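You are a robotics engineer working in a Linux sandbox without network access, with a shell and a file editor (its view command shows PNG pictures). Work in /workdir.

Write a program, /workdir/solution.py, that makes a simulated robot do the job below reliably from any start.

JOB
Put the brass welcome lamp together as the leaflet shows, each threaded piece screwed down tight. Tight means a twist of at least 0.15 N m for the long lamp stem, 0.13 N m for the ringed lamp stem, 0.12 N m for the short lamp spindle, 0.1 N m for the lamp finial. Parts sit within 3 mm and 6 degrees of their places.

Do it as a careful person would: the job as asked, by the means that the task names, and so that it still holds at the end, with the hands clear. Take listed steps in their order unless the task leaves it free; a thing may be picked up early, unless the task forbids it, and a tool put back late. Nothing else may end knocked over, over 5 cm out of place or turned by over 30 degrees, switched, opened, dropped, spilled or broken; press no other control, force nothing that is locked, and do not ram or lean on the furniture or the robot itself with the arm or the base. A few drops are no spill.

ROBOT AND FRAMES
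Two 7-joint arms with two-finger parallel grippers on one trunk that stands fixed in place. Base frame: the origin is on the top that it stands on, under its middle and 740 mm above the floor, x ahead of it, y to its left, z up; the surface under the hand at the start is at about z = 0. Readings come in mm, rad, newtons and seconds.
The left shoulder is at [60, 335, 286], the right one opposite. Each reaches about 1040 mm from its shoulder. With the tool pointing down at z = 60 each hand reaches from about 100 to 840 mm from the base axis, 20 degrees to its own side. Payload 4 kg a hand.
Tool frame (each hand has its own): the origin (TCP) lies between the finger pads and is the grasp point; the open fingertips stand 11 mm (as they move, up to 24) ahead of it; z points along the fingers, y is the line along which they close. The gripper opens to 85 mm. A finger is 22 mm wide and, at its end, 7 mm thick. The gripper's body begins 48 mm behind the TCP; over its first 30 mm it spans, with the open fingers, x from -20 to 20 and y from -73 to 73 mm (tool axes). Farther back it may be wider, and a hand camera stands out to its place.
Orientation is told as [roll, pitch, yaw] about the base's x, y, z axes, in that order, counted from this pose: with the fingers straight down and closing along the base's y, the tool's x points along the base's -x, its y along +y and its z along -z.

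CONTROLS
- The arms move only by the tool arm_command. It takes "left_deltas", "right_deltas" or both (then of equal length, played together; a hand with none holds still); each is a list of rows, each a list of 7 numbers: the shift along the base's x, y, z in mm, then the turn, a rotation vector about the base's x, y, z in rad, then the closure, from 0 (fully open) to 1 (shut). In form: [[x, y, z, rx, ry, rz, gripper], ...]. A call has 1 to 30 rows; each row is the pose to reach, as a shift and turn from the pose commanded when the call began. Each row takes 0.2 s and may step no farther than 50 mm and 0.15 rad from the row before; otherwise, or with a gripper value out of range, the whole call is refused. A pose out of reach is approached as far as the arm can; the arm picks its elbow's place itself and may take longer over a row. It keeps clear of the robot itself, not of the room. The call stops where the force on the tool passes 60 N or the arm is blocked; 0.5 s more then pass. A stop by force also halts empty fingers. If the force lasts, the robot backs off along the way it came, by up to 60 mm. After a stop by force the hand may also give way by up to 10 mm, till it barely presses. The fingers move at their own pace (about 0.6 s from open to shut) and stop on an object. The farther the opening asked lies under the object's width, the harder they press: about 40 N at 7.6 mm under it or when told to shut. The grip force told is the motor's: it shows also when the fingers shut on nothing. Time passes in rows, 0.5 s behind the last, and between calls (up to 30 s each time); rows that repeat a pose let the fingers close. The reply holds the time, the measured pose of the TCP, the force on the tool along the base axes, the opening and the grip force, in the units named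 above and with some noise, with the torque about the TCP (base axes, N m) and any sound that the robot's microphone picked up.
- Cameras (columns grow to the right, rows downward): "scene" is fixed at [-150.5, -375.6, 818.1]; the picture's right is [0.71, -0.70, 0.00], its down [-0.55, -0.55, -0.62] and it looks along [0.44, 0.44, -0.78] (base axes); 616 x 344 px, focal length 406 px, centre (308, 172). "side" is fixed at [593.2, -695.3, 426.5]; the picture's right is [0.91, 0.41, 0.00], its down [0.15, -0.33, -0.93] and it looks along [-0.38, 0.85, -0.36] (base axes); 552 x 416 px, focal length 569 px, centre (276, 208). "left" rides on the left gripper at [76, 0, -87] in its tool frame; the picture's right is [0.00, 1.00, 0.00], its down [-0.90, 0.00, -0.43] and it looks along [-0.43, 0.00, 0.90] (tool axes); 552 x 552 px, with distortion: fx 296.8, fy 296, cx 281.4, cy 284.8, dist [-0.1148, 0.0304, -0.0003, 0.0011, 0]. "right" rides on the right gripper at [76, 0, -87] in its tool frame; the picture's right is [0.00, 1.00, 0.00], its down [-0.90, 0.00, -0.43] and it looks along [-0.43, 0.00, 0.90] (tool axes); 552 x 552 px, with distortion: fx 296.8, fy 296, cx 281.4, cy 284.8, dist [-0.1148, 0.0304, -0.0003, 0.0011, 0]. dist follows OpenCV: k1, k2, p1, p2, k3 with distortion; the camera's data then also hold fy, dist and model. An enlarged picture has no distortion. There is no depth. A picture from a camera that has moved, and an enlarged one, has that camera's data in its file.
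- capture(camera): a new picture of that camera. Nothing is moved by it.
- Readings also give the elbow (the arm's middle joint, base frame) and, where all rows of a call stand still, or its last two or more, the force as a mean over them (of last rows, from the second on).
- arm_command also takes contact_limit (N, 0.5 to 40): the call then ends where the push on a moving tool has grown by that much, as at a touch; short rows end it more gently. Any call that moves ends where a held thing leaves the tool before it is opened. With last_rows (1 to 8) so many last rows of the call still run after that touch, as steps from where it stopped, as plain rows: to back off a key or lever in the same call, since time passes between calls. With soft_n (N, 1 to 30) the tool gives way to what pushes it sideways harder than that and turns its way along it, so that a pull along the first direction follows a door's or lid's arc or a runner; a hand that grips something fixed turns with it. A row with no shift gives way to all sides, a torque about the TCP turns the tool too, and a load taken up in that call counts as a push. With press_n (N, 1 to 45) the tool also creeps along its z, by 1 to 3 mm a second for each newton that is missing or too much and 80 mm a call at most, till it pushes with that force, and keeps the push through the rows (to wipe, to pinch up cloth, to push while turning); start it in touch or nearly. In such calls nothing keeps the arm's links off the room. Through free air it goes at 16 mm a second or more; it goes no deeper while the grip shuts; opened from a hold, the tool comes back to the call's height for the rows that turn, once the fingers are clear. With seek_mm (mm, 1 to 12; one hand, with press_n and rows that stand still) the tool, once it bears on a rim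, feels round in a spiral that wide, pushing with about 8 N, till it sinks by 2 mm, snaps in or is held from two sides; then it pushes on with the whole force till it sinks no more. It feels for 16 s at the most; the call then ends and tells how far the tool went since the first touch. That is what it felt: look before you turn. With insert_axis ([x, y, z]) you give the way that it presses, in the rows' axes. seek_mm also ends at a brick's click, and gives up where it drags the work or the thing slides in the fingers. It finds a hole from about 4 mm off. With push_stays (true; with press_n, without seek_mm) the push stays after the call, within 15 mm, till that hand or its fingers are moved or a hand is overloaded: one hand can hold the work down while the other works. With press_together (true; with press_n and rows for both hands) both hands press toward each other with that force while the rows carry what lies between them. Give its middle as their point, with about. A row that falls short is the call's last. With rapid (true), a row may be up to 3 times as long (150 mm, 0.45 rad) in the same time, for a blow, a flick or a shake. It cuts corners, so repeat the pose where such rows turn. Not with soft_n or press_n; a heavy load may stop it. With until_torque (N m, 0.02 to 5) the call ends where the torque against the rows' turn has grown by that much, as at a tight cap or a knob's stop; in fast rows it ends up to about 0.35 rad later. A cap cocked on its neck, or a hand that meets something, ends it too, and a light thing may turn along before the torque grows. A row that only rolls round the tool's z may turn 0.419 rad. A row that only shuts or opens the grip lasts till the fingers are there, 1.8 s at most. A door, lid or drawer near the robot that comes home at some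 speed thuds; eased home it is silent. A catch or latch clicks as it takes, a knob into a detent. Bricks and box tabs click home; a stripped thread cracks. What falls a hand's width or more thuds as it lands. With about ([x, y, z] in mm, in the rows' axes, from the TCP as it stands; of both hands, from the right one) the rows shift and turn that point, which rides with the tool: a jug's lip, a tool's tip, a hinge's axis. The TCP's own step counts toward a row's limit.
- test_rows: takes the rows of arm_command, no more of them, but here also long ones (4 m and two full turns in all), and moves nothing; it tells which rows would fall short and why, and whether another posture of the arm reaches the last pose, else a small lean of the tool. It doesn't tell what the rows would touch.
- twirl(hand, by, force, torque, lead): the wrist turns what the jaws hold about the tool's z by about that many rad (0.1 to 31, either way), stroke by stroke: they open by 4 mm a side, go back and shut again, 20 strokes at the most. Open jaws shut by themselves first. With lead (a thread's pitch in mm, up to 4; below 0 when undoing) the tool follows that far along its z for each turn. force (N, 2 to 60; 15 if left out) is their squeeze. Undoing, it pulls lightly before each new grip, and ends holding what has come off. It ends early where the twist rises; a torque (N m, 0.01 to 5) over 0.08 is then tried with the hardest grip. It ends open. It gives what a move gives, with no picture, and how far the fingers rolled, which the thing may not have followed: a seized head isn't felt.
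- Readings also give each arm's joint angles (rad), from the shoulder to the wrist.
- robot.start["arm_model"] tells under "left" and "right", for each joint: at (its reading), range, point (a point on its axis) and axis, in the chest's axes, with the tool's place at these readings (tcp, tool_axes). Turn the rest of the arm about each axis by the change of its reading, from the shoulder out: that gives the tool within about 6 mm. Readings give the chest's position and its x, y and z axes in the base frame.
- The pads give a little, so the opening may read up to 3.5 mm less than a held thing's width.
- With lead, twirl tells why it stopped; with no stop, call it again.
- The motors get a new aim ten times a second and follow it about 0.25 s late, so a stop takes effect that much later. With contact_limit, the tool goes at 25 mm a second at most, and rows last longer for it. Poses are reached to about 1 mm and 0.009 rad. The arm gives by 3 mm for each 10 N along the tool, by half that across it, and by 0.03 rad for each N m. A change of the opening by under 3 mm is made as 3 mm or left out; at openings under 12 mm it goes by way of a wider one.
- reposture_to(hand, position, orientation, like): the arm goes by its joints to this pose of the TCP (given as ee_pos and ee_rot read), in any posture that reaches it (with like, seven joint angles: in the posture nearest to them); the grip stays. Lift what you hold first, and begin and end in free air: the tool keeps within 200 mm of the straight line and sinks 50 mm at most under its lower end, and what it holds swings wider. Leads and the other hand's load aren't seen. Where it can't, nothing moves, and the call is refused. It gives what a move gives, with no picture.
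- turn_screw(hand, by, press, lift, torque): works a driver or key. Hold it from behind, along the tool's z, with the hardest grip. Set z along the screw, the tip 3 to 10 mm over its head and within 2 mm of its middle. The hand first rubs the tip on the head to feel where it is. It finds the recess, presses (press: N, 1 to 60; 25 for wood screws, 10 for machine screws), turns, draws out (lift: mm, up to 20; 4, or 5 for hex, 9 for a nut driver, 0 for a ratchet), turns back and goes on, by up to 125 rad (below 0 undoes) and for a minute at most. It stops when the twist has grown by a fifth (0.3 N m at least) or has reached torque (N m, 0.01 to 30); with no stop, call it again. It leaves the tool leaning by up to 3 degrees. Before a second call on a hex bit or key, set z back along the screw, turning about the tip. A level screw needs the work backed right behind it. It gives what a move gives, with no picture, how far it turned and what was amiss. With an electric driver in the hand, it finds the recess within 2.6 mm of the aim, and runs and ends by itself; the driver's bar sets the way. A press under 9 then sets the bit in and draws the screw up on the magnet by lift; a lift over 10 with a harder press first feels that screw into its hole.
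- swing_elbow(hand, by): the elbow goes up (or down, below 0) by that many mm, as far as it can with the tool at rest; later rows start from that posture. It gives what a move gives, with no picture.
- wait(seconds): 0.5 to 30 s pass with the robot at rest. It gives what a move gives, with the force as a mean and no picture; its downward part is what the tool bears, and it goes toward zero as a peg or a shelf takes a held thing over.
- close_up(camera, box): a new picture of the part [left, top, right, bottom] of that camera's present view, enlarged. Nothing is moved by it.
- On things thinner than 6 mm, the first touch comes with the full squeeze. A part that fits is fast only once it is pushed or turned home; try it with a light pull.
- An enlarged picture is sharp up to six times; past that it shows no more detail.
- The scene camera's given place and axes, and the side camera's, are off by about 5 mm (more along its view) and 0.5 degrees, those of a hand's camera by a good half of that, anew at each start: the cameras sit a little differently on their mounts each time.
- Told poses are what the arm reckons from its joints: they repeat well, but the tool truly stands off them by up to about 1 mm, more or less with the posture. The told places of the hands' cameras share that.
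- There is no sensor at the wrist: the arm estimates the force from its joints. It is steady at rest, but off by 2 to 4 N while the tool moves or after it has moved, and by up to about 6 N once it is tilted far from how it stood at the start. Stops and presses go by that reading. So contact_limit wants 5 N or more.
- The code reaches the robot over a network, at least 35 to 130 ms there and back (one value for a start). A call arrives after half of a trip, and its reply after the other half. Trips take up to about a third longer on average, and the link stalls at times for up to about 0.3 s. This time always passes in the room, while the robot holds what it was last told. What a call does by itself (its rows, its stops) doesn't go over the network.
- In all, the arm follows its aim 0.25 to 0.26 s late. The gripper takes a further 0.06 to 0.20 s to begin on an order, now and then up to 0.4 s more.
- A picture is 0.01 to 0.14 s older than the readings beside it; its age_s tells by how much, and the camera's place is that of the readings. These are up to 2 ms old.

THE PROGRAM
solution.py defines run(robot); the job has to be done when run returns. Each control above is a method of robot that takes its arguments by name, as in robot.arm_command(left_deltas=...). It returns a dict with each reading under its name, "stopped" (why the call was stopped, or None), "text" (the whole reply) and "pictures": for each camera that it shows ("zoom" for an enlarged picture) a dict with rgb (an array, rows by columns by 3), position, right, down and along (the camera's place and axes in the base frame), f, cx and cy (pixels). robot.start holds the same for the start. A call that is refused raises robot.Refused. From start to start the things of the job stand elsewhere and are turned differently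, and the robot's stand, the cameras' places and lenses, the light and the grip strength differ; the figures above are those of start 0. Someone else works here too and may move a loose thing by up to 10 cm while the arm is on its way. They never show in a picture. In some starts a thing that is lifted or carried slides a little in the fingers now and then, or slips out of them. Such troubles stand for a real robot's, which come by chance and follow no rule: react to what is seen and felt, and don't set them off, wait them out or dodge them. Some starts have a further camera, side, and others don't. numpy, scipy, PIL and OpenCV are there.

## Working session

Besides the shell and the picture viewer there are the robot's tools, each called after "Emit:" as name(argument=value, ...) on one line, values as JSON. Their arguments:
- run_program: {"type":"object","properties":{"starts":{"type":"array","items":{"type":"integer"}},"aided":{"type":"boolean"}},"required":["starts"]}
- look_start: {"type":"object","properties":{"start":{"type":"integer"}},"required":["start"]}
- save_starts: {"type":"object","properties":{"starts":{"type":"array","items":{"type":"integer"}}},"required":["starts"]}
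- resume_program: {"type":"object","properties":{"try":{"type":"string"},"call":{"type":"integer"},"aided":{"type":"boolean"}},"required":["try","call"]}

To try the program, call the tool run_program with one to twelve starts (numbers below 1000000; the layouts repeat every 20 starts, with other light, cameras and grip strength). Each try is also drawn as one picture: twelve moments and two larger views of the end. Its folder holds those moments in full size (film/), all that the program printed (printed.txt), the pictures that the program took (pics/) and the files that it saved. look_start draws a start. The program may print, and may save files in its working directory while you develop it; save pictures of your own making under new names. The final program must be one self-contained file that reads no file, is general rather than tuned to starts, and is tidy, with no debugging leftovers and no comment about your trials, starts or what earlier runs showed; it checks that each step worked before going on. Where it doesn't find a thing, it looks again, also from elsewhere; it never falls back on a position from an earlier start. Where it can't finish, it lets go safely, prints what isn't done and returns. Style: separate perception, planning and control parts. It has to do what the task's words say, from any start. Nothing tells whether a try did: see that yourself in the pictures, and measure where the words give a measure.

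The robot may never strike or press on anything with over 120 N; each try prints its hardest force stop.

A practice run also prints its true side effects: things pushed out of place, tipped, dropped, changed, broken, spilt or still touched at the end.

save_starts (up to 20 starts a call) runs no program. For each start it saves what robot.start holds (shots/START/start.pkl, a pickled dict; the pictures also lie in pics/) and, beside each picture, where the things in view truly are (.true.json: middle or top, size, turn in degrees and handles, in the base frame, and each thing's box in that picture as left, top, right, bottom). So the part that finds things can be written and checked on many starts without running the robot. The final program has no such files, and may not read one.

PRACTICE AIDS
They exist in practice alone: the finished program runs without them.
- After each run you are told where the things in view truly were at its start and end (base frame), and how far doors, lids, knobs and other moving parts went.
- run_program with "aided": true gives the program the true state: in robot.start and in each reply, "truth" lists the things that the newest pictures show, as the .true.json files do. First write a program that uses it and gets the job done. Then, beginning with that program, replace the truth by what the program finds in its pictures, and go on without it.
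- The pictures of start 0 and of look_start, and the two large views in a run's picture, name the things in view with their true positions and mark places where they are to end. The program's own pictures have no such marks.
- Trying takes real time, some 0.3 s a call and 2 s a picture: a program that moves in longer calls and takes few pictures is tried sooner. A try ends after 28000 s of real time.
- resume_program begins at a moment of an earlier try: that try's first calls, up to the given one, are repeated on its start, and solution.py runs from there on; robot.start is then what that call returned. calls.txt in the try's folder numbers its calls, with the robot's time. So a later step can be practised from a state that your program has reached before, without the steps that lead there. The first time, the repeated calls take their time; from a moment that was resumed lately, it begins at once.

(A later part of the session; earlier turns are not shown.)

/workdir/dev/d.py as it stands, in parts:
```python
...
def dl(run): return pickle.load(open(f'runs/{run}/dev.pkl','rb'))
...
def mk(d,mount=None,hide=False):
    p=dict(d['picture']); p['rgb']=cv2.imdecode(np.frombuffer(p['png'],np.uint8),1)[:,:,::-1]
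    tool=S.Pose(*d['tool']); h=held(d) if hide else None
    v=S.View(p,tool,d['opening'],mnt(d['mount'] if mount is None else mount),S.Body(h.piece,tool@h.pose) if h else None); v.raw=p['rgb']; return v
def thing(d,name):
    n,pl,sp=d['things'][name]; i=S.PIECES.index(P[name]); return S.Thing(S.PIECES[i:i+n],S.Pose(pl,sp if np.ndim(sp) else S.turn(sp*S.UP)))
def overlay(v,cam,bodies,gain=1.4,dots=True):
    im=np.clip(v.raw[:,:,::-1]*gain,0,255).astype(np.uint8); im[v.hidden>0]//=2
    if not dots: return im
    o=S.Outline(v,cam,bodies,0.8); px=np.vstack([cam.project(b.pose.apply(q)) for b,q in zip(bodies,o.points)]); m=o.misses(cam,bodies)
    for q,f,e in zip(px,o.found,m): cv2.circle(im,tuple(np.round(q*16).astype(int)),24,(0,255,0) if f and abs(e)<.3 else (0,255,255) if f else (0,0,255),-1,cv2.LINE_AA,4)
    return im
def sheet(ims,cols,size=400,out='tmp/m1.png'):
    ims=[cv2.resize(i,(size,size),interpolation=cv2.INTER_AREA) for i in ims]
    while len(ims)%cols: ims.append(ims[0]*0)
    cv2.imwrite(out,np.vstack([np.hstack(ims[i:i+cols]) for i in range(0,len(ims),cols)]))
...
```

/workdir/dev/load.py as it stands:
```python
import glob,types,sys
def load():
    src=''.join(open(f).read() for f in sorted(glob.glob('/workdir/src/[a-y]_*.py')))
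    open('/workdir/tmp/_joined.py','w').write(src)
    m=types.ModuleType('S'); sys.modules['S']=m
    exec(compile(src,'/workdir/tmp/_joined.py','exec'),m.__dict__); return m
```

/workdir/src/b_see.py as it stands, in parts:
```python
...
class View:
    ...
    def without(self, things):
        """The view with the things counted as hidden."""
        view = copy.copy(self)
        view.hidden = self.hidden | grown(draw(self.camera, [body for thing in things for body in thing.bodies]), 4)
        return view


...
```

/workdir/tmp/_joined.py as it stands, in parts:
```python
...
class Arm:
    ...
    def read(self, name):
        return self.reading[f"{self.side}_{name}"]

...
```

Emit:
run_program(starts=[20,21,22,23,26,28], aided=true)

```text
start 20: the program ran to its end; ended at 759 s after 566 calls; force stops 0; side effects: none; picture: runs/019_start20/film.png
truly, at the start (base frame, mm): lamp foot middle [289.0, 28.0, 30.0], turned 164.0 degrees; lamp drip dish middle [445.0, 75.0, 8.0], turned 93.0 degrees; wide lamp collar middle [332.0, -117.0, 6.0], turned -136.0 degrees; lamp oil bowl middle [170.0, -216.0, 12.0], turned 108.0 degrees; small lamp collar middle [160.0, -34.0, 6.0], turned -141.0 degrees; long lamp stem middle [484.0, -119.0, 40.0], turned 27.0 degrees; ringed lamp stem middle [406.0, 307.0, 40.0], turned 130.0 degrees; short lamp spindle middle [236.0, 265.0, 25.0], turned 50.0 degrees; lamp finial middle [181.0, 132.0, 24.0], turned 91.0 degrees; lamp leaflet middle [647.0, 52.0, 133.0], turned -92.0 degrees; bell push module middle [360.0, -390.0, 17.0], turned -90.0 degrees; switch module middle [270.0, -390.0, 17.0], turned -90.0 degrees
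truly, at the end (base frame, mm): lamp foot middle [289.0, 28.0, 30.0], turned 164.0 degrees; lamp drip dish middle [445.0, 75.0, 8.0], turned 93.0 degrees; wide lamp collar middle [332.0, -117.0, 6.0], turned -136.0 degrees; lamp oil bowl middle [170.0, -216.0, 12.0], turned 108.0 degrees; small lamp collar middle [160.0, -34.0, 6.0], turned -141.0 degrees; long lamp stem middle [200.0, -120.0, 40.0], turned 147.0 degrees; ringed lamp stem middle [460.0, -100.0, 40.0], turned -84.0 degrees; short lamp spindle middle [399.0, -80.0, 25.0], turned 174.0 degrees; lamp finial middle [480.0, 219.0, 24.0], turned -133.0 degrees; switch module middle [270.0, -390.0, 17.0], turned -90.0 degrees; switch module middle [270.0, -460.0, 17.0], turned -90.0 degrees; bell push module middle [360.0, -390.0, 17.0], turned -90.0 degrees; pilot light module middle [360.0, -460.0, 16.0], turned -90.0 degrees; switch module middle [270.0, -530.0, 17.0], turned -90.0 degrees; fuse holder module middle [360.0, -530.0, 18.0], turned -90.0 degrees; cover frame middle [455.0, -460.0, 4.0], turned -90.0 degrees
                                                                                                                                                                                                                                                                                                                                                                                                                                                                                                                                                                                                                                                                                                                                                                                                                                                                                                                                                                                                                                                                                                                                                                                                                                                                                                                                                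                                                                                                                                                                                                                                                                                                                                                                                                                                                                                                                                                                                                                                                                                                                                                                                                                                                                                                                                                                                                                                                                                                                                                                                                               .
END 759.3 lamp foot elbows 447 336

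start 21: the program ran to its end; ended at 4360 s after 3672 calls; force stops 0; side effects: none; picture: runs/019_start21/film.png
truly, at the start (base frame, mm): lamp foot middle [259.0, 182.0, 30.0], turned 30.0 degrees; lamp drip dish middle [226.0, 362.0, 8.0], turned -52.0 degrees; wide lamp collar middle [336.0, -13.0, 6.0], turned 101.0 degrees; lamp oil bowl middle [282.0, -186.0, 12.0], turned -59.0 degrees; small lamp collar middle [393.0, 185.0, 6.0], turned 62.0 degrees; long lamp stem middle [430.0, -156.0, 40.0], turned -144.0 degrees; ringed lamp stem middle [377.0, 255.0, 40.0], turned 31.0 degrees; short lamp spindle middle [417.0, 12.0, 25.0], turned -106.0 degrees; lamp finial middle [471.0, 281.0, 24.0], turned 34.0 degrees; lamp leaflet middle [647.0, 47.0, 133.0], turned -86.0 degrees; bell push module middle [360.0, -290.0, 17.0], turned -90.0 degrees
truly, at the end (base frame, mm): lamp foot middle [259.0, 182.0, 30.0], turned 30.0 degrees; lamp drip dish middle [320.0, 360.0, 8.0], turned -67.0 degrees; wide lamp collar middle [336.0, -13.0, 6.0], turned 101.0 degrees; lamp oil bowl middle [282.0, -186.0, 12.0], turned -59.0 degrees; small lamp collar middle [393.0, 185.0, 6.0], turned 62.0 degrees; long lamp stem middle [392.0, -245.0, 15.0], turned -119.0 degrees; ringed lamp stem middle [521.0, -181.0, 40.0], turned -158.0 degrees; short lamp spindle middle [240.0, 40.0, 25.0], turned 178.0 degrees; lamp finial middle [480.0, -61.0, 24.0], turned 166.0 degrees; switch module middle [270.0, -430.0, 17.0], turned -90.0 degrees; switch module middle [270.0, -360.0, 17.0], turned -90.0 degrees; fuse holder module middle [360.0, -430.0, 18.0], turned -90.0 degrees; pilot light module middle [360.0, -360.0, 16.0], turned -90.0 degrees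; switch module middle [270.0, -290.0, 17.0], turned -90.0 degrees; bell push module middle [360.0, -290.0, 17.0], turned -90.0 degrees; switchboard box middle [350.0, -595.0, 20.0], turned -90.0 degrees
                                                                                                                                                                                                                                                                                                                                                                                                                                                                                                                                                                                                                                                                                                                                                                                                                                                                                                                                                                                                                                                                                                                                                                                                                                                                                                                                                                                                                                                                                                                                                                                                                                                                                                                                                                                                                                                                                                                                                                                                                                                                                                                                                                                                                                                                                    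                                                                                                                                                                                                                                                                          .
END 4360.2 lamp foot elbows 436 672

start 22: the program ran to its end; ended at 859 s after 612 calls; force stops 0; side effects: none; picture: runs/019_start22/film.png
truly, at the start (base frame, mm): lamp foot middle [295.0, -69.0, 30.0], turned -91.0 degrees; lamp drip dish middle [340.0, 97.0, 8.0], turned -148.0 degrees; wide lamp collar middle [131.0, -87.0, 6.0], turned -50.0 degrees; lamp oil bowl middle [237.0, -261.0, 12.0], turned -127.0 degrees; small lamp collar middle [307.0, 350.0, 6.0], turned -134.0 degrees; long lamp stem middle [85.0, 41.0, 40.0], turned 144.0 degrees; ringed lamp stem middle [257.0, 231.0, 40.0], turned -92.0 degrees; short lamp spindle middle [226.0, 181.0, 25.0], turned 154.0 degrees; lamp finial middle [391.0, -102.0, 24.0], turned 50.0 degrees; lamp leaflet middle [552.0, 50.0, 133.0], turned -87.0 degrees; bell push module middle [260.0, -390.0, 17.0], turned -90.0 degrees; cover frame middle [355.0, -460.0, 4.0], turned -90.0 degrees; pilot light module middle [260.0, -460.0, 16.0], turned -90.0 degrees; switch module middle [170.0, -390.0, 17.0], turned -90.0 degrees
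truly, at the end (base frame, mm): lamp foot middle [295.0, -69.0, 30.0], turned -91.0 degrees; lamp drip dish middle [340.0, 97.0, 8.0], turned -148.0 degrees; wide lamp collar middle [131.0, -87.0, 6.0], turned -50.0 degrees; lamp oil bowl middle [235.0, -239.0, 12.0], turned -113.0 degrees; small lamp collar middle [319.0, 360.0, 6.0], turned -133.0 degrees; long lamp stem middle [160.0, 41.0, 40.0], turned 88.0 degrees; ringed lamp stem middle [312.0, 260.0, 13.0], turned -85.0 degrees; short lamp spindle middle [420.0, -139.0, 25.0], turned -58.0 degrees; lamp finial middle [440.0, -239.0, 24.0], turned -105.0 degrees; bell push module middle [260.0, -390.0, 17.0], turned -90.0 degrees; pilot light module middle [260.0, -460.0, 16.0], turned -90.0 degrees; switch module middle [170.0, -390.0, 17.0], turned -90.0 degrees; switch module middle [170.0, -460.0, 17.0], turned -90.0 degrees; fuse holder module middle [260.0, -530.0, 18.0], turned -90.0 degrees; cover frame middle [355.0, -460.0, 4.0], turned -90.0 degrees; switch module middle [170.0, -530.0, 17.0], turned -90.0 degrees
                                                                                                                                                                                                                                                                                                                                                                                                                                                                                                                                                                                                                                                                                                                                                                                                                                                                                                                                                                                                                                                                                                                                                                                                                                                                                                                                                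                                                                                                                                                                                                                                                                                                                                                                                                                                                                                                                                                                                                                                                                                                                                                                                                                                                                                                                                                                                                                                                                                                                                                                                                               .
END 859.1 lamp foot elbows 391 470

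start 23: the program ran to its end; ended at 756 s after 555 calls; force stops 0; side effects: none; picture: runs/019_start23/film.png
truly, at the start (base frame, mm): lamp foot middle [269.0, -48.0, 30.0], turned 47.0 degrees; lamp drip dish middle [159.0, 153.0, 8.0], turned 134.0 degrees; wide lamp collar middle [400.0, -85.0, 6.0], turned -32.0 degrees; lamp oil bowl middle [399.0, -361.0, 12.0], turned 101.0 degrees; small lamp collar middle [457.0, 107.0, 6.0], turned -59.0 degrees; long lamp stem middle [438.0, -210.0, 40.0], turned -23.0 degrees; ringed lamp stem middle [410.0, 25.0, 40.0], turned 117.0 degrees; short lamp spindle middle [496.0, -1.0, 25.0], turned 83.0 degrees; lamp finial middle [472.0, -70.0, 24.0], turned -93.0 degrees; lamp leaflet middle [654.0, -92.0, 133.0], turned -91.0 degrees; bell push module middle [360.0, -490.0, 17.0], turned -90.0 degrees; switch module middle [270.0, -490.0, 17.0], turned -90.0 degrees; cover frame middle [455.0, -560.0, 4.0], turned -90.0 degrees; pilot light module middle [360.0, -560.0, 16.0], turned -90.0 degrees
truly, at the end (base frame, mm): lamp foot middle [269.0, -48.0, 30.0], turned 47.0 degrees; lamp drip dish middle [159.0, 153.0, 8.0], turned 134.0 degrees; wide lamp collar middle [400.0, -85.0, 6.0], turned -32.0 degrees; lamp oil bowl middle [399.0, -361.0, 12.0], turned 101.0 degrees; small lamp collar middle [457.0, 107.0, 6.0], turned -59.0 degrees; long lamp stem middle [521.0, 241.0, 40.0], turned -155.0 degrees; ringed lamp stem middle [501.0, 314.0, 13.0], turned 111.0 degrees; short lamp spindle middle [421.0, 40.0, 25.0], turned 111.0 degrees; lamp finial middle [517.0, 160.0, 24.0], turned -92.0 degrees; switch module middle [270.0, -490.0, 17.0], turned -90.0 degrees; bell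 push module middle [360.0, -490.0, 17.0], turned -90.0 degrees; switch module middle [270.0, -560.0, 17.0], turned -90.0 degrees; pilot light module middle [360.0, -560.0, 16.0], turned -90.0 degrees; switch module middle [270.0, -630.0, 17.0], turned -90.0 degrees
                                                                                                                                                                                                                                                                                                                                                                                                                                                                                                                                                                                                                                                                                                                                                                                                                                                                                                                                                                                                                                                                                                                                                                                                                                                                                                                                                                                                                                                                                                                                                                                                                                                                                                                                                                                                                                                                                                                                                                                                                                                                                                                                                                                                                     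                                                                                                                                                                                                                                                                                                                                          .
END 755.9 lamp foot elbows 481 422

start 26: the program ran to its end; ended at 764 s after 551 calls; force stops 0; side effects: none; picture: runs/019_start26/film.png
truly, at the start (base frame, mm): lamp foot middle [250.0, -18.0, 30.0], turned 84.0 degrees; lamp drip dish middle [262.0, 159.0, 8.0], turned -40.0 degrees; wide lamp collar middle [474.0, -9.0, 6.0], turned 97.0 degrees; lamp oil bowl middle [259.0, -197.0, 12.0], turned 92.0 degrees; small lamp collar middle [366.0, 42.0, 6.0], turned -5.0 degrees; long lamp stem middle [102.0, -3.0, 40.0], turned -150.0 degrees; ringed lamp stem middle [467.0, -123.0, 40.0], turned 67.0 degrees; short lamp spindle middle [420.0, 286.0, 25.0], turned 83.0 degrees; lamp finial middle [360.0, -73.0, 24.0], turned 71.0 degrees; bell push module middle [360.0, -390.0, 17.0], turned -90.0 degrees; lamp leaflet middle [650.0, -1.0, 133.0], turned -91.0 degrees; cover frame middle [455.0, -460.0, 4.0], turned -90.0 degrees; pilot light module middle [360.0, -460.0, 16.0], turned -90.0 degrees; switch module middle [270.0, -390.0, 17.0], turned -90.0 degrees; switch module middle [270.0, -460.0, 17.0], turned -90.0 degrees; fuse holder module middle [360.0, -530.0, 18.0], turned -90.0 degrees
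truly, at the end (base frame, mm): lamp foot middle [250.0, -18.0, 30.0], turned 84.0 degrees; lamp drip dish middle [262.0, 159.0, 8.0], turned -40.0 degrees; wide lamp collar middle [474.0, -9.0, 6.0], turned 97.0 degrees; lamp oil bowl middle [259.0, -197.0, 12.0], turned 92.0 degrees; small lamp collar middle [366.0, 42.0, 6.0], turned -5.0 degrees; long lamp stem middle [459.0, -260.0, 40.0], turned -101.0 degrees; ringed lamp stem middle [401.0, -200.0, 40.0], turned -68.0 degrees; short lamp spindle middle [480.0, -160.0, 25.0], turned 176.0 degrees; lamp finial middle [361.0, -100.0, 24.0], turned 106.0 degrees; switch module middle [270.0, -390.0, 17.0], turned -90.0 degrees; switch module middle [270.0, -460.0, 17.0], turned -90.0 degrees; bell push module middle [360.0, -390.0, 17.0], turned -90.0 degrees; pilot light module middle [360.0, -460.0, 16.0], turned -90.0 degrees; switch module middle [270.0, -530.0, 17.0], turned -90.0 degrees; fuse holder module middle [360.0, -530.0, 18.0], turned -90.0 degrees; cover frame middle [455.0, -460.0, 4.0], turned -90.0 degrees
                                                                                                                                                                                                                                                                                                                                                                                                                                                                                                                                                                                                                                                                                                                                                                                                                                                                                                                                                                                                                                                                                                                                                                                                                                                                                                                                                    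                                                                                                                                                                                                                                                                                                                                                                                                                                                                                                                                                                                                                                                                                                                                                                                                                                                                                                                                                                                                                                                                                                                                                                                                           .
END 764.1 lamp foot elbows 342 526

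start 28: the program ran to its end; ended at 1843 s after 1526 calls; force stops 0; side effects: none; picture: runs/019_start28/film.png
truly, at the start (base frame, mm): lamp foot middle [215.0, -82.0, 30.0], turned -92.0 degrees; lamp drip dish middle [231.0, 170.0, 8.0], turned 123.0 degrees; wide lamp collar middle [154.0, -193.0, 6.0], turned 105.0 degrees; lamp oil bowl middle [300.0, -234.0, 12.0], turned 132.0 degrees; small lamp collar middle [391.0, -61.0, 6.0], turned 104.0 degrees; long lamp stem middle [80.0, -99.0, 40.0], turned -144.0 degrees; ringed lamp stem middle [228.0, 23.0, 40.0], turned -149.0 degrees; short lamp spindle middle [277.0, 34.0, 25.0], turned 90.0 degrees; lamp finial middle [352.0, -10.0, 24.0], turned 97.0 degrees; lamp leaflet middle [536.0, -91.0, 133.0], turned -89.0 degrees; bell push module middle [260.0, -490.0, 17.0], turned -90.0 degrees; cover frame middle [355.0, -560.0, 4.0], turned -90.0 degrees; pilot light module middle [260.0, -560.0, 16.0], turned -90.0 degrees; switch module middle [170.0, -490.0, 17.0], turned -90.0 degrees
truly, at the end (base frame, mm): lamp foot middle [215.0, -82.0, 30.0], turned -92.0 degrees; lamp drip dish middle [231.0, 170.0, 8.0], turned 123.0 degrees; wide lamp collar middle [154.0, -193.0, 6.0], turned 105.0 degrees; lamp oil bowl middle [300.0, -234.0, 12.0], turned 132.0 degrees; small lamp collar middle [391.0, -61.0, 6.0], turned 104.0 degrees; long lamp stem middle [459.0, 259.0, 40.0], turned 139.0 degrees; ringed lamp stem middle [401.0, 56.0, 13.0], turned -56.0 degrees; short lamp spindle middle [320.0, 21.0, 25.0], turned 118.0 degrees; lamp finial middle [340.0, -121.0, 24.0], turned -151.0 degrees; bell push module middle [260.0, -490.0, 17.0], turned -90.0 degrees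; switch module middle [170.0, -490.0, 17.0], turned -90.0 degrees; pilot light module middle [260.0, -560.0, 16.0], turned -90.0 degrees; switch module middle [170.0, -560.0, 17.0], turned -90.0 degrees; cover frame middle [355.0, -560.0, 4.0], turned -90.0 degrees; fuse holder module middle [260.0, -630.0, 18.0], turned -90.0 degrees
                                                                                                                                                                                                                                                                                                                                                                                                                                                                                                                                                                                                                                                                                                                                                                                                                                                                                                                                                                                                                                                                                                                                                                                                                                                                                                                                                                                                                                                                                                                                                                                                                                                                                                                                                                                                                                                                                                                                                                                                                                                                                                                                              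                                                                                                                                                                                                                                                                                                                                                                                                                .
END 1842.5 lamp foot elbows 401 601
```

```bash
cd /workdir && for s in 20 21 22 23 26 28; do echo "== $s"; grep -E "GRIP|PUT|LIES|RESULT|Setback|Error|Traceback|File|leant|heard|stopped|REFUSED|swing False" runs/019_start$s/printed.txt | sed -E 's/ elbow.*//; s/\.0([],])/\1/g' | uniq | cut -c1-130 | head -32; done
```

```text
== 20
   GRIP lean 0.3 tilt -0.3 [240, 264, 30] q [0.27, 0.59, -0.06, 2.4, 0.04, 0.46, -0.1]
   PUT lean 0.3 piece 0.0 [239.8, 259.9, 1.7] q [0.28, 0.59, -0.07, 2.38, 0.03, 0.48, -0.12]
LIES long lamp stem [214, -112, 15] [0.89, 0.45, -0.01]
   GRIP lean 0.53 tilt 1.05 [248, -94, 27] q [0.78, 0.86, -0.05, 1.74, -0.67, 0.83, -0.76]
   PUT lean 1.05 piece 0.0 [200, -119.7, -0.4] q [0.68, 1.05, -0.02, 2.37, 1.02, -1.17, 0.29]
RESULT long lamp stem True
LIES lamp finial [431, 222, 10] [-0.05, -1, 0.05]
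   GRIP lean 0.47 tilt 1.06 [430, 196, 28] q [0.65, 0.8, 0.01, 1.84, 0.52, 0.84, 0.58]
   [400] reposture_to REFUSED it found no way there; nothing moved
[400 v75] swing False left lean 1.05 q [0.94, 0.69, -0.04, 2.3, 1.34, 1.08, 2.65]
   PUT lean 1.05 piece 0.0 [480.1, 219.4, 1] q [1.72, 1.46, 1.05, 2.28, 0.66, -0.07, -2.48]
RESULT lamp finial True
LIES ringed lamp stem [469, -95, 13] [-0.78, 0.63, -0.01]
   GRIP lean 0.53 tilt 1.05 [438, -71, 28] q [0.97, 0.8, 0.03, 1.89, 0.88, 0.69, 0.76]
   PUT lean 1.05 piece 0.0 [459.9, -99.5, 0.8] q [0.61, 1.26, -0.78, 2.18, 1.87, 1.8, -3.06]
RESULT ringed lamp stem True
LIES short lamp spindle [204, 112, 14] [0.98, 0.09, -0.16]
   GRIP lean 0.53 tilt 1.2 [227, 114, 28] q [0.52, 0.75, -0.05, 2.08, -0.39, 0.78, -0.3]
   PUT lean 1.06 piece 0.14 [399.4, -80.1, 1.2] q [0.48, 1.08, 0.01, 2.29, 0.77, -1.23, 0.18]
RESULT short lamp spindle True
== 21
   GRIP lean 0.3 tilt -0.3 [230, 362, 31] q [-0.44, 0.6, -0.29, 2.45, 0.33, 0.43, -0.42]
   PUT lean 0.3 piece 0.0 [320.1, 360.1, -0.1] q [-0.36, 0.68, -0.38, 2.15, 0.39, 0.68, -0.32]
   [128] arm_command: stopped in row 3 (left hand): the held thing left the tool; the commanded pose is now the measured one
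Setback: the long lamp stem has slipped out of the hand
Setback: not found
RESULT long lamp stem False
LIES lamp finial [442, 119, 11] [-0.48, 0.87, 0.03]
   GRIP lean 0.14 tilt 1.4 [433, 136, 26] q [0.36, 0.66, -0.07, 2.06, -0.15, 0.32, -2.36]
[1855 v433] swing False left lean 1.05 q [1.24, 0.53, -0.01, 2.33, 1.46, 1.06, -2.82]
   [1859] reposture_to REFUSED it found no way there; nothing moved
[1859 v433] swing False left lean 1.05 q [0.94, 0.43, -0.02, 2.31, 1.35, 0.59, -2.12]
   PUT lean 1.06 piece 0.34 [480, -60.4, 4.7] q [1.26, 1.19, 0.04, 1.37, 1.09, 1.23, -2.53]
RESULT lamp finial True
LIES ringed lamp stem [533, -167, 13] [-0.97, 0.24, 0]
   GRIP lean 0.52 tilt 1.05 [495, -158, 28] q [1.02, 0.92, 0.04, 1.54, 0.83, 0.43, 1.66]
   PUT lean 1.06 piece 0.0 [520.4, -180.4, 0.8] q [0.85, 1.03, -0.02, 1.97, -0.09, -0.92, 0.03]
RESULT ringed lamp stem True
LIES short lamp spindle [230, -62, 14] [0.31, 0.94, -0.16]
   GRIP lean 0.68 tilt 1.05 [238, -37, 27] q [1.09, 0.98, -0.03, 1.53, 0.11, 1.31, 0.08]
   PUT lean 1.05 piece 0.01 [240.1, 40.5, -0.6] q [-0.4, 1.59, -1.03, 2.34, -0.45, -0.22, 2.36]
RESULT short lamp spindle True
== 22
   GRIP lean 0.17 tilt -0.17 [245, -263, 33] q [0.53, 0.53, 0.28, 2.5, -0.46, 0.33, 0.44]
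   PUT lean 0.17 piece 0.0 [240.2, -240.5, 0.1] q [0.65, 0.53, 0.25, 2.48, -0.34, 0.33, 0.42]
   GRIP lean 0.17 tilt 0.17 [308, 348, 26] q [0.38, 0.56, 0.32, 2.51, -0, 0.11, -1.67]
   PUT lean 0.17 piece 0.0 [320.2, 359.8, 0.6] q [0.33, 0.57, 0.32, 2.46, -0.03, 0.15, -1.6]
   GRIP lean 0.0 tilt 0.0 [392, -103, 27] q [0.78, 0.89, -0.23, 1.48, 0.25, 0.8, -0.32]
   PUT lean 0.0 piece 0.0 [400, -139.1, 0.4] q [0.83, 0.95, -0.22, 1.33, 0.24, 0.89, -0.32]
[240 v50] swing False left lean 0.70 q [1.29, -0.04, -0.18, 1.5, -0.01, 1.68, -1.2]
LIES long lamp stem [85, 39, 0] [0, 0, 1]
   GRIP lean 0.17 tilt -0.17 [88, 39, 44] q [1.26, 0.54, -0.08, 2.28, -0.28, 0.42, -0.81]
   PUT lean 0.17 piece 0.01 [159.8, 39.7, -0.3] q [1.11, 0.6, -0.18, 2.13, 0.19, 0.59, -0.13]
RESULT long lamp stem True
LIES lamp finial [448, -247, 10] [-0.07, 1, 0.06]
   GRIP lean 0.31 tilt 1.2 [449, -225, 28] q [0.82, 1, -0.12, 1.25, -0.13, 0.65, -2.42]
   PUT lean 1.06 piece 0.14 [440.1, -240.3, 4.4] q [1.25, 1.08, -0.01, 1.82, -0.83, -0.89, 0.19]
RESULT lamp finial True
LIES ringed lamp stem [354, 264, 13] [-1, -0.1, -0.01]
Setback: the ringed lamp stem cannot be stood up
LIES ringed lamp stem [354, 264, 13] [-1, -0.1, -0.01]
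Setback: the ringed lamp stem cannot be stood up
LIES ringed lamp stem [354, 264, 13] [-1, -0.1, -0]
Setback: the ringed lamp stem cannot be stood up
RESULT ringed lamp stem False
LIES short lamp spindle [421, -153, 14] [-0.99, 0.04, -0.15]
   GRIP lean 0.68 tilt 1.05 [393, -152, 27] q [1.37, 0.92, 0.14, 1.69, 1.11, 0.6, 0.92]
   PUT lean 1.05 piece 0.0 [420.2, -140.1, -0.2] q [1.42, 1.18, 0.02, 1.42, 1.18, 1.17, -2.56]
RESULT short lamp spindle True
== 23
LIES long lamp stem [516, 243, 15] [-1, 0.06, 0]
   GRIP lean 0.52 tilt 1.05 [474, 245, 27] q [1.16, 1.12, 0.03, 1.04, 0.6, 0.88, 1.56]
   PUT lean 1.06 piece 0.0 [520.3, 240.5, 0.5] q [0.93, 1.05, -0.03, 1.8, -0.23, -0.78, 0.11]
RESULT long lamp stem True
LIES lamp finial [357, 40, 10] [-0.99, -0.1, 0.05]
   GRIP lean 0.47 tilt 1.05 [332, 38, 28] q [1.22, 0.69, 0.07, 2.24, 1.41, 0.41, 0.5]
   [404] reposture_to REFUSED it found no way there; nothing moved
[404 v69] swing False left lean 1.05 q [1.25, 0.64, -0.04, 2.37, 1.4, 0.95, 2.61]
   PUT lean 1.05 piece 0.0 [520.6, 160.1, -3.9] q [0.89, 1.06, -0.01, 2.35, -0.97, -1.2, -0.33]
RESULT lamp finial True
Setback: the left arm stopped on its way: out of reach
Setback: the ringed lamp stem cannot be stood up
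RESULT ringed lamp stem False
LIES short lamp spindle [415, 32, 14] [0.43, -0.89, -0.14]
   GRIP lean 0.66 tilt 1.05 [426, 8, 27] q [0.31, 0.9, -0.06, 1.75, -0.92, 0.8, -0.72]
   PUT lean 1.06 piece 0.01 [420.1, 40.4, 0.7] q [1.22, 1.09, -0.22, 2.02, 1.78, 1.24, -3.05]
RESULT short lamp spindle True
== 26
LIES long lamp stem [432, -260, 15] [0.27, 0.96, 0]
   GRIP lean 0.16 tilt 1.4 [442, -229, 28] q [0.53, 0.7, 0.24, 1.95, -0.04, 0.6, 1]
   PUT lean 1.06 piece 0.35 [459.5, -260.3, 5.8] q [1.7, 1.55, 1.14, 2.43, 0.5, -0.31, -2.32]
RESULT long lamp stem True
LIES lamp finial [360, -81, 11] [0.85, -0.53, 0.03]
   GRIP lean 0.14 tilt 1.4 [376, -91, 27] q [0.78, 0.93, -0.22, 1.38, 0.14, 0.98, -0.45]
   PUT lean 1.05 piece 0.27 [360.2, -99.7, 3.3] q [0.78, 1.1, 0.41, 2.19, -2.1, 1.43, 3.06]
RESULT lamp finial True
LIES ringed lamp stem [407, -186, 14] [-0.08, 1, -0.01]
   GRIP lean 0.53 tilt 1.05 [404, -148, 27] q [0.65, 0.84, -0.18, 1.81, -1.14, 0.23, -1.31]
   PUT lean 1.05 piece 0.0 [400.6, -199.7, 1.1] q [1.5, 1.13, 0.07, 1.5, 1.33, 1.02, -2.54]
RESULT ringed lamp stem True
LIES short lamp spindle [474, -144, 14] [-0.99, 0.04, -0.15]
   GRIP lean 0.32 tilt 1.4 [454, -144, 28] q [0.69, 0.65, 0.17, 2.18, 1.06, 0.1, 1.48]
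   PUT lean 1.06 piece 0.34 [480.2, -160.5, 3.8] q [0.93, 1.19, 0.06, 1.36, 0.72, 1.42, -2.66]
RESULT short lamp spindle True
== 28
Setback: the ringed lamp stem is not where it was
LIES long lamp stem [419, 266, 15] [0.18, -0.98, 0]
   GRIP lean 0.17 tilt 1.4 [425, 233, 27] q [0.2, 0.7, -0.25, 2, 0.53, 0.62, 0.53]
   PUT lean 1.05 piece 0.35 [460.6, 259.4, 4.8] q [1.68, 1.52, 1.13, 2.43, 0.47, -0.29, -2.25]
RESULT long lamp stem True
LIES lamp finial [317, -61, 10] [0.14, 0.99, 0.03]
   GRIP lean 0.49 tilt 1.05 [321, -36, 28] q [0.51, 0.73, -0.22, 2.16, -1.53, 0.28, -0.59]
   PUT lean 1.02 piece 0.0 [339.9, -120.7, 0.1] q [0.44, 1.04, -0.04, 1.98, -1.67, 0.97, 2.99]
RESULT lamp finial True
LIES ringed lamp stem [445, 113, 13] [-0.84, -0.55, 0.01]
   GRIP lean 0.52 tilt 1.05 [412, 91, 28] q [1.02, 0.75, 0.08, 2.05, 1, 0.56, 0.68]
   [608] arm_command: stopped in row 3 (left hand): the held thing left the tool; the commanded pose is now the measured one
Setback: the ringed lamp stem has slipped out of the hand
LIES ringed lamp stem [252, -237, 13] [0.71, -0.71, -0]
Setback: the ringed lamp stem cannot be stood up
Setback: not found
RESULT ringed lamp stem False
[1241 v257] swing False right lean 0.00 q [1.5, 0.19, -0.12, 1.48, 0.71, 1.59, -1.75]
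LIES short lamp spindle [288, 36, 14] [-0.99, -0, -0.16]
   GRIP lean 0.33 tilt 1.4 [268, 36, 28] q [0.88, 0.68, -0.45, 2.29, 1.43, 0.59, 0.56]
   PUT lean 1.06 piece 0.35 [320.1, 20, 4] q [0.1, 1.11, -0.02, 2.39, 1.28, -1.11, 0.41]
RESULT short lamp spindle True
```

```bash
cd /workdir && grep -n -A32 "\[608\]" runs/019_start28/printed.txt | cut -c1-150; echo; grep -n -A22 "\[128\]" runs/019_start21/printed.txt | cut -c1-150;  grep -B12 -A3 "out of reach" runs/019_start23/printed.txt | cut -c1-170
```

```text
91:   [608] arm_command: stopped in row 3 (left hand): the held thing left the tool; the commanded pose is now the measured one
92-Setback: the ringed lamp stem has slipped out of the hand
93-[619 v100] swing True left lean 0.00 q [0.18, 0.16, 0.01, 1.64, -0.0, 1.34, -0.16]
94-[619 v102] look_around strays [[412.0, 62.0]]
95-DEV identify ringed lamp stem 0.44 0.4 0.16 0.23 111 [398.5  53.7   3.6] [0.46 0.11 0.88]
96-DEV identify ringed lamp stem 0.44 0.46 0.24 0.31 223 [396.6  65.6  -2.2] [0.72 0.01 0.69]
97-DEV identify ringed lamp stem 0.42 0.44 0.19 0.24 262 [391.1  66.5  13.8] [ 1.   -0.04 -0.02]
98-DEV identify ringed lamp stem 0.4 0.45 0.16 0.21 221 [391.8  64.6  19.8] [ 0.96  0.05 -0.27]
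99-DEV identify ringed lamp stem 0.4 0.38 0.15 0.21 132 [397.1  52.6  11.6] [ 0.31  0.58 -0.76]
100-[644 v108] study [412.0, 62.0, 10.0] -> missing ['ringed lamp stem']
101-[649 v110] look_around strays [[412.0, 62.0]]
102-[652 v111] look_around strays [[411.0, 63.0]]
103-[654 v112] look_around strays [[411.0, 62.0]]
104-[664 v113] look_around strays [[404.0, 59.0]]
105-[666 v115] look_around strays [[404.0, 59.0]]
106-[676 v116] look_around strays [[402.0, 58.0]]
107-[680 v116] swing True left lean 0.00 q [-0.02, -0.18, -0.01, 1.87, -0.0, 1.44, 0.01]
108-[680 v117] look_around strays [[412.0, 61.0]]
109-[683 v119] look_around strays [[411.0, 62.0]]
110-[686 v120] look_around strays [[411.0, 63.0]]
111-[694 v123] look_around strays [[401.0, 56.0], [367.0, -73.0], [342.0, -489.0], [257.0, -268.0], [257.0, -209.0], [190.0, 125.0], [171.0, -121.0], 
112-[704 v123] swing True right lean 0.00 q [1.24, 0.34, 0.0, 2.2, 0.0, 0.61, -2.03]
113-[725 v132] calibrate right [6.47, -1.08, -5.8]
114-   [726] test_rows: right hand would fall short: row 14, 15, 16, 17, 18, 19, 20 (row 14: joint 6, 7 at its end (1 is at the shoulder); short by 2.
115-   [726] test_rows: right hand would fall short: row 14, 15, 16, 17, 18, 19, 20 (row 14: joint 6, 7 at its end (1 is at the shoulder); short by 2.
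116-[741 v136] study [367.0, -73.0, 10.0] -> missing ['ringed lamp stem']
117-   [742] test_rows: right hand would fall short: row 14 (row 14: joint 6, 7 at its end (1 is at the shoulder); short by 2.0 mm and 0.175 rad; anot
118-   [742] test_rows: right hand would fall short: row 14, 15 (row 14: joint 6, 7 at its end (1 is at the shoulder); short by 1.0 mm and 0.297 rad; 
119-DEV identify ringed lamp stem 0.34 0.3 0.36 0.42 69 [ 307.7 -265.1   37.8] [-0.84  0.22 -0.49]
120-DEV identify ringed lamp stem 0.33 0.35 0.42 0.47 123 [ 292.4 -280.9   16.2] [-0.63  0.78 -0.01]
121-DEV identify ringed lamp stem 0.33 0.36 0.61 0.67 62 [ 292.1 -274.8   -5. ] [-0.44  0.38  0.81]
122-DEV identify ringed lamp stem 0.33 0.38 0.44 0.49 131 [ 252.3 -236.3   16.5] [ 0.71 -0.7   0.08]
123-DEV identify ringed lamp stem 0.32 0.31 0.4 0.41 86 [ 252.2 -236.6   15.1] [ 0.64 -0.49  0.59]

20:   [128] arm_command: stopped in row 3 (left hand): the held thing left the tool; the commanded pose is now the measured one
21-Setback: the long lamp stem has slipped out of the hand
22-[137 v34] swing True left lean 0.00 q [1.13, 0.56, -0.04, 1.05, 0.02, 1.53, -1.17]
23-[137 v37] look_around strays [[457.0, -358.0]]
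24-[143 v38] spot long lamp stem [396.68, -165.52] [-0.3, 0.5] z -0.18 sup 0.99/0.99
25-[150 v39] spot long lamp stem [396.65, -165.65] [-0.3, 0.3] z -0.20 sup 1.00/1.00
26-[154 v39] pick_up left long lamp stem roll 3.07 tilt 0.0 held [-0.37, -0.06, 42.5] w 29.6 F 43.0
27-[165 v39] swing True left lean 0.70 q [1.24, 0.85, 0.08, 1.66, 1.46, 0.34, -1.99]
28-[178 v39] swing True left lean 0.00 q [-0.3, -0.18, -0.0, 1.71, 0.0, 1.61, 0.01]
29-[185 v41] look_around strays [[456.0, -358.0], [399.0, -249.0], [353.0, -294.0]]
30-[212 v45] swing True right lean 0.00 q [1.19, 0.77, -0.02, 1.35, 0.01, 1.03, -0.0]
31-[222 v50] calibrate right [3.01, 0.94, -6.27]
32-   [224] test_rows: right hand would fall short: row 15, 16, 17, 18, 19, 20, 21, 22, 23 (row 15: joint 6, 7 at its end (1 is at the shoulder); shor
33-   [224] test_rows: right hand would fall short: row 15, 16, 17, 18, 19, 20, 21, 22, 23, 24, 25 (row 15: joint 6, 7 at its end (1 is at the shoulde
34-[240 v54] study [456.0, -358.0, 10.0] -> missing ['long lamp stem']
35-[254 v55] swing True right lean 0.00 q [0.29, 0.36, 0.03, 2.08, -0.01, 0.7, -1.81]
36-[269 v59] swing True right lean 0.00 q [0.19, 0.36, -0.03, 2.08, 0.02, 0.7, 1.8]
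37-[269 v60] study [399.0, -249.0, 10.0] -> missing ['long lamp stem']
38-[275 v62] look_around strays [[458.0, -363.0], [398.0, -249.0], [353.0, -293.0]]
39-[277 v63] look_around strays [[469.0, -365.0], [398.0, -249.0]]
40-[290 v64] swing True left lean 0.00 q [-0.02, -0.17, -0.01, 1.87, -0.0, 1.44, 0.01]
41-[295 v68] look_around strays [[470.0, -303.0], [397.0, -253.0], [432.0, -346.0], [344.0, -309.0]]
42-[322 v73] swing True right lean 0.00 q [0.01, 0.25, -0.03, 2.27, 0.01, 0.62, 1.83]
[404 v69] swing False left lean 1.05 q [1.25, 0.64, -0.04, 2.37, 1.4, 0.95, 2.61]
[425 v69] swing True left lean 1.05 q [0.92, 0.91, -0.01, 2.31, -1.14, -1.09, -0.09]
DEV hold [-8.652 -0.234  9.885  0.     0.     0.072] 0.81 [-1.501 -0.293  1.217  0.001  0.03   0.037] 0.98
   PUT lean 1.05 piece 0.0 [520.6, 160.1, -3.9] q [0.89, 1.06, -0.01, 2.35, -0.97, -1.2, -0.33] elbow [296.0, 49.0, 491.0]
[432 v70] put_down done
[432 v70] relocate True q [0.95, 1.02, -0.04, 2.4, -1.05, -1.21, -0.34] elbow [273.0, 41.0, 505.0]
[446 v70] swing True left lean 0.00 q [0.36, 0.37, 0.01, 1.36, -0.0, 1.42, -0.34]
RESULT lamp finial True
[453 v73] spot ringed lamp stem [410.88, 25.38] [0.9, 0.4] z 0.24 sup 0.99/0.99
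[460 v74] spot ringed lamp stem [411.12, 25.56] [1.1, 0.6] z 0.21 sup 0.96/0.96
[465 v74] pick_up left ringed lamp stem roll 3.07 tilt 0.0 held [-0.36, 0.06, 40.4] w 25.3 F 26.3
[477 v74] swing True left lean 0.70 q [0.05, 0.66, -0.14, 2.47, -0.44, -0.72, 0.13]
   [482] arm_command: left hand out of reach, approached as far as the arm can: row 2 (row 2: joint 4 at its end (1 is at the shoulder); short by 18.0 mm and 0.0 rad)
Setback: the left arm stopped on its way: out of reach
[497 v74] swing True left lean 0.00 q [0.19, 0.32, 0.0, 1.44, 0.0, 1.39, -0.19]
[497 v76] look_around strays [[513.0, 320.0]]
[521 v81] swing True left lean 0.00 q [0.06, 0.54, 0.03, 1.74, -0.02, 0.86, -1.8]
```

```bash
cd /workdir && cat > tmp/v1.py <<'EOF'
exec(open('dev/d.py').read())
ims=[]
for run,rng in (('019_start28',range(102,108)),('019_start21',range(54,60))):
    V=dl(run)['views']
    for i in rng:
        d=V[i]; v=mk(d); v=v.without([thing(d,n) for n in d['things'] if n not in d['missing']]); ims.append(overlay(v,None,None,dots=False))
    print(d['missing'],{n:np.round(t[1]).tolist() for n,t in d['things'].items()})
sheet(ims,6,250)
EOF
python3 tmp/v1.py
```

```text
['ringed lamp stem'] {'small lamp collar': [391.0, -61.0, 0.0], 'lamp foot': [216.0, -82.0, 0.0], 'wide lamp collar': [156.0, -193.0, 0.0], 'lamp drip dish': [233.0, 170.0, 0.0], 'short lamp spindle': [277.0, 34.0, 0.0], 'lamp oil bowl': [299.0, -235.0, 0.0], 'long lamp stem': [459.0, 259.0, 0.0], 'lamp finial': [340.0, -120.0, 0.0], 'ringed lamp stem': [377.0, 68.0, 0.0]}
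['long lamp stem'] {'short lamp spindle': [422.0, 8.0, 0.0], 'small lamp collar': [396.0, 182.0, 0.0], 'ringed lamp stem': [380.0, 252.0, 0.0], 'wide lamp collar': [340.0, -16.0, 0.0], 'lamp oil bowl': [286.0, -184.0, 0.0], 'lamp finial': [475.0, 278.0, 0.0], 'lamp foot': [260.0, 182.0, 0.0], 'lamp drip dish': [320.0, 360.0, 0.0], 'long lamp stem': [396.0, -228.0, 0.0]}
```

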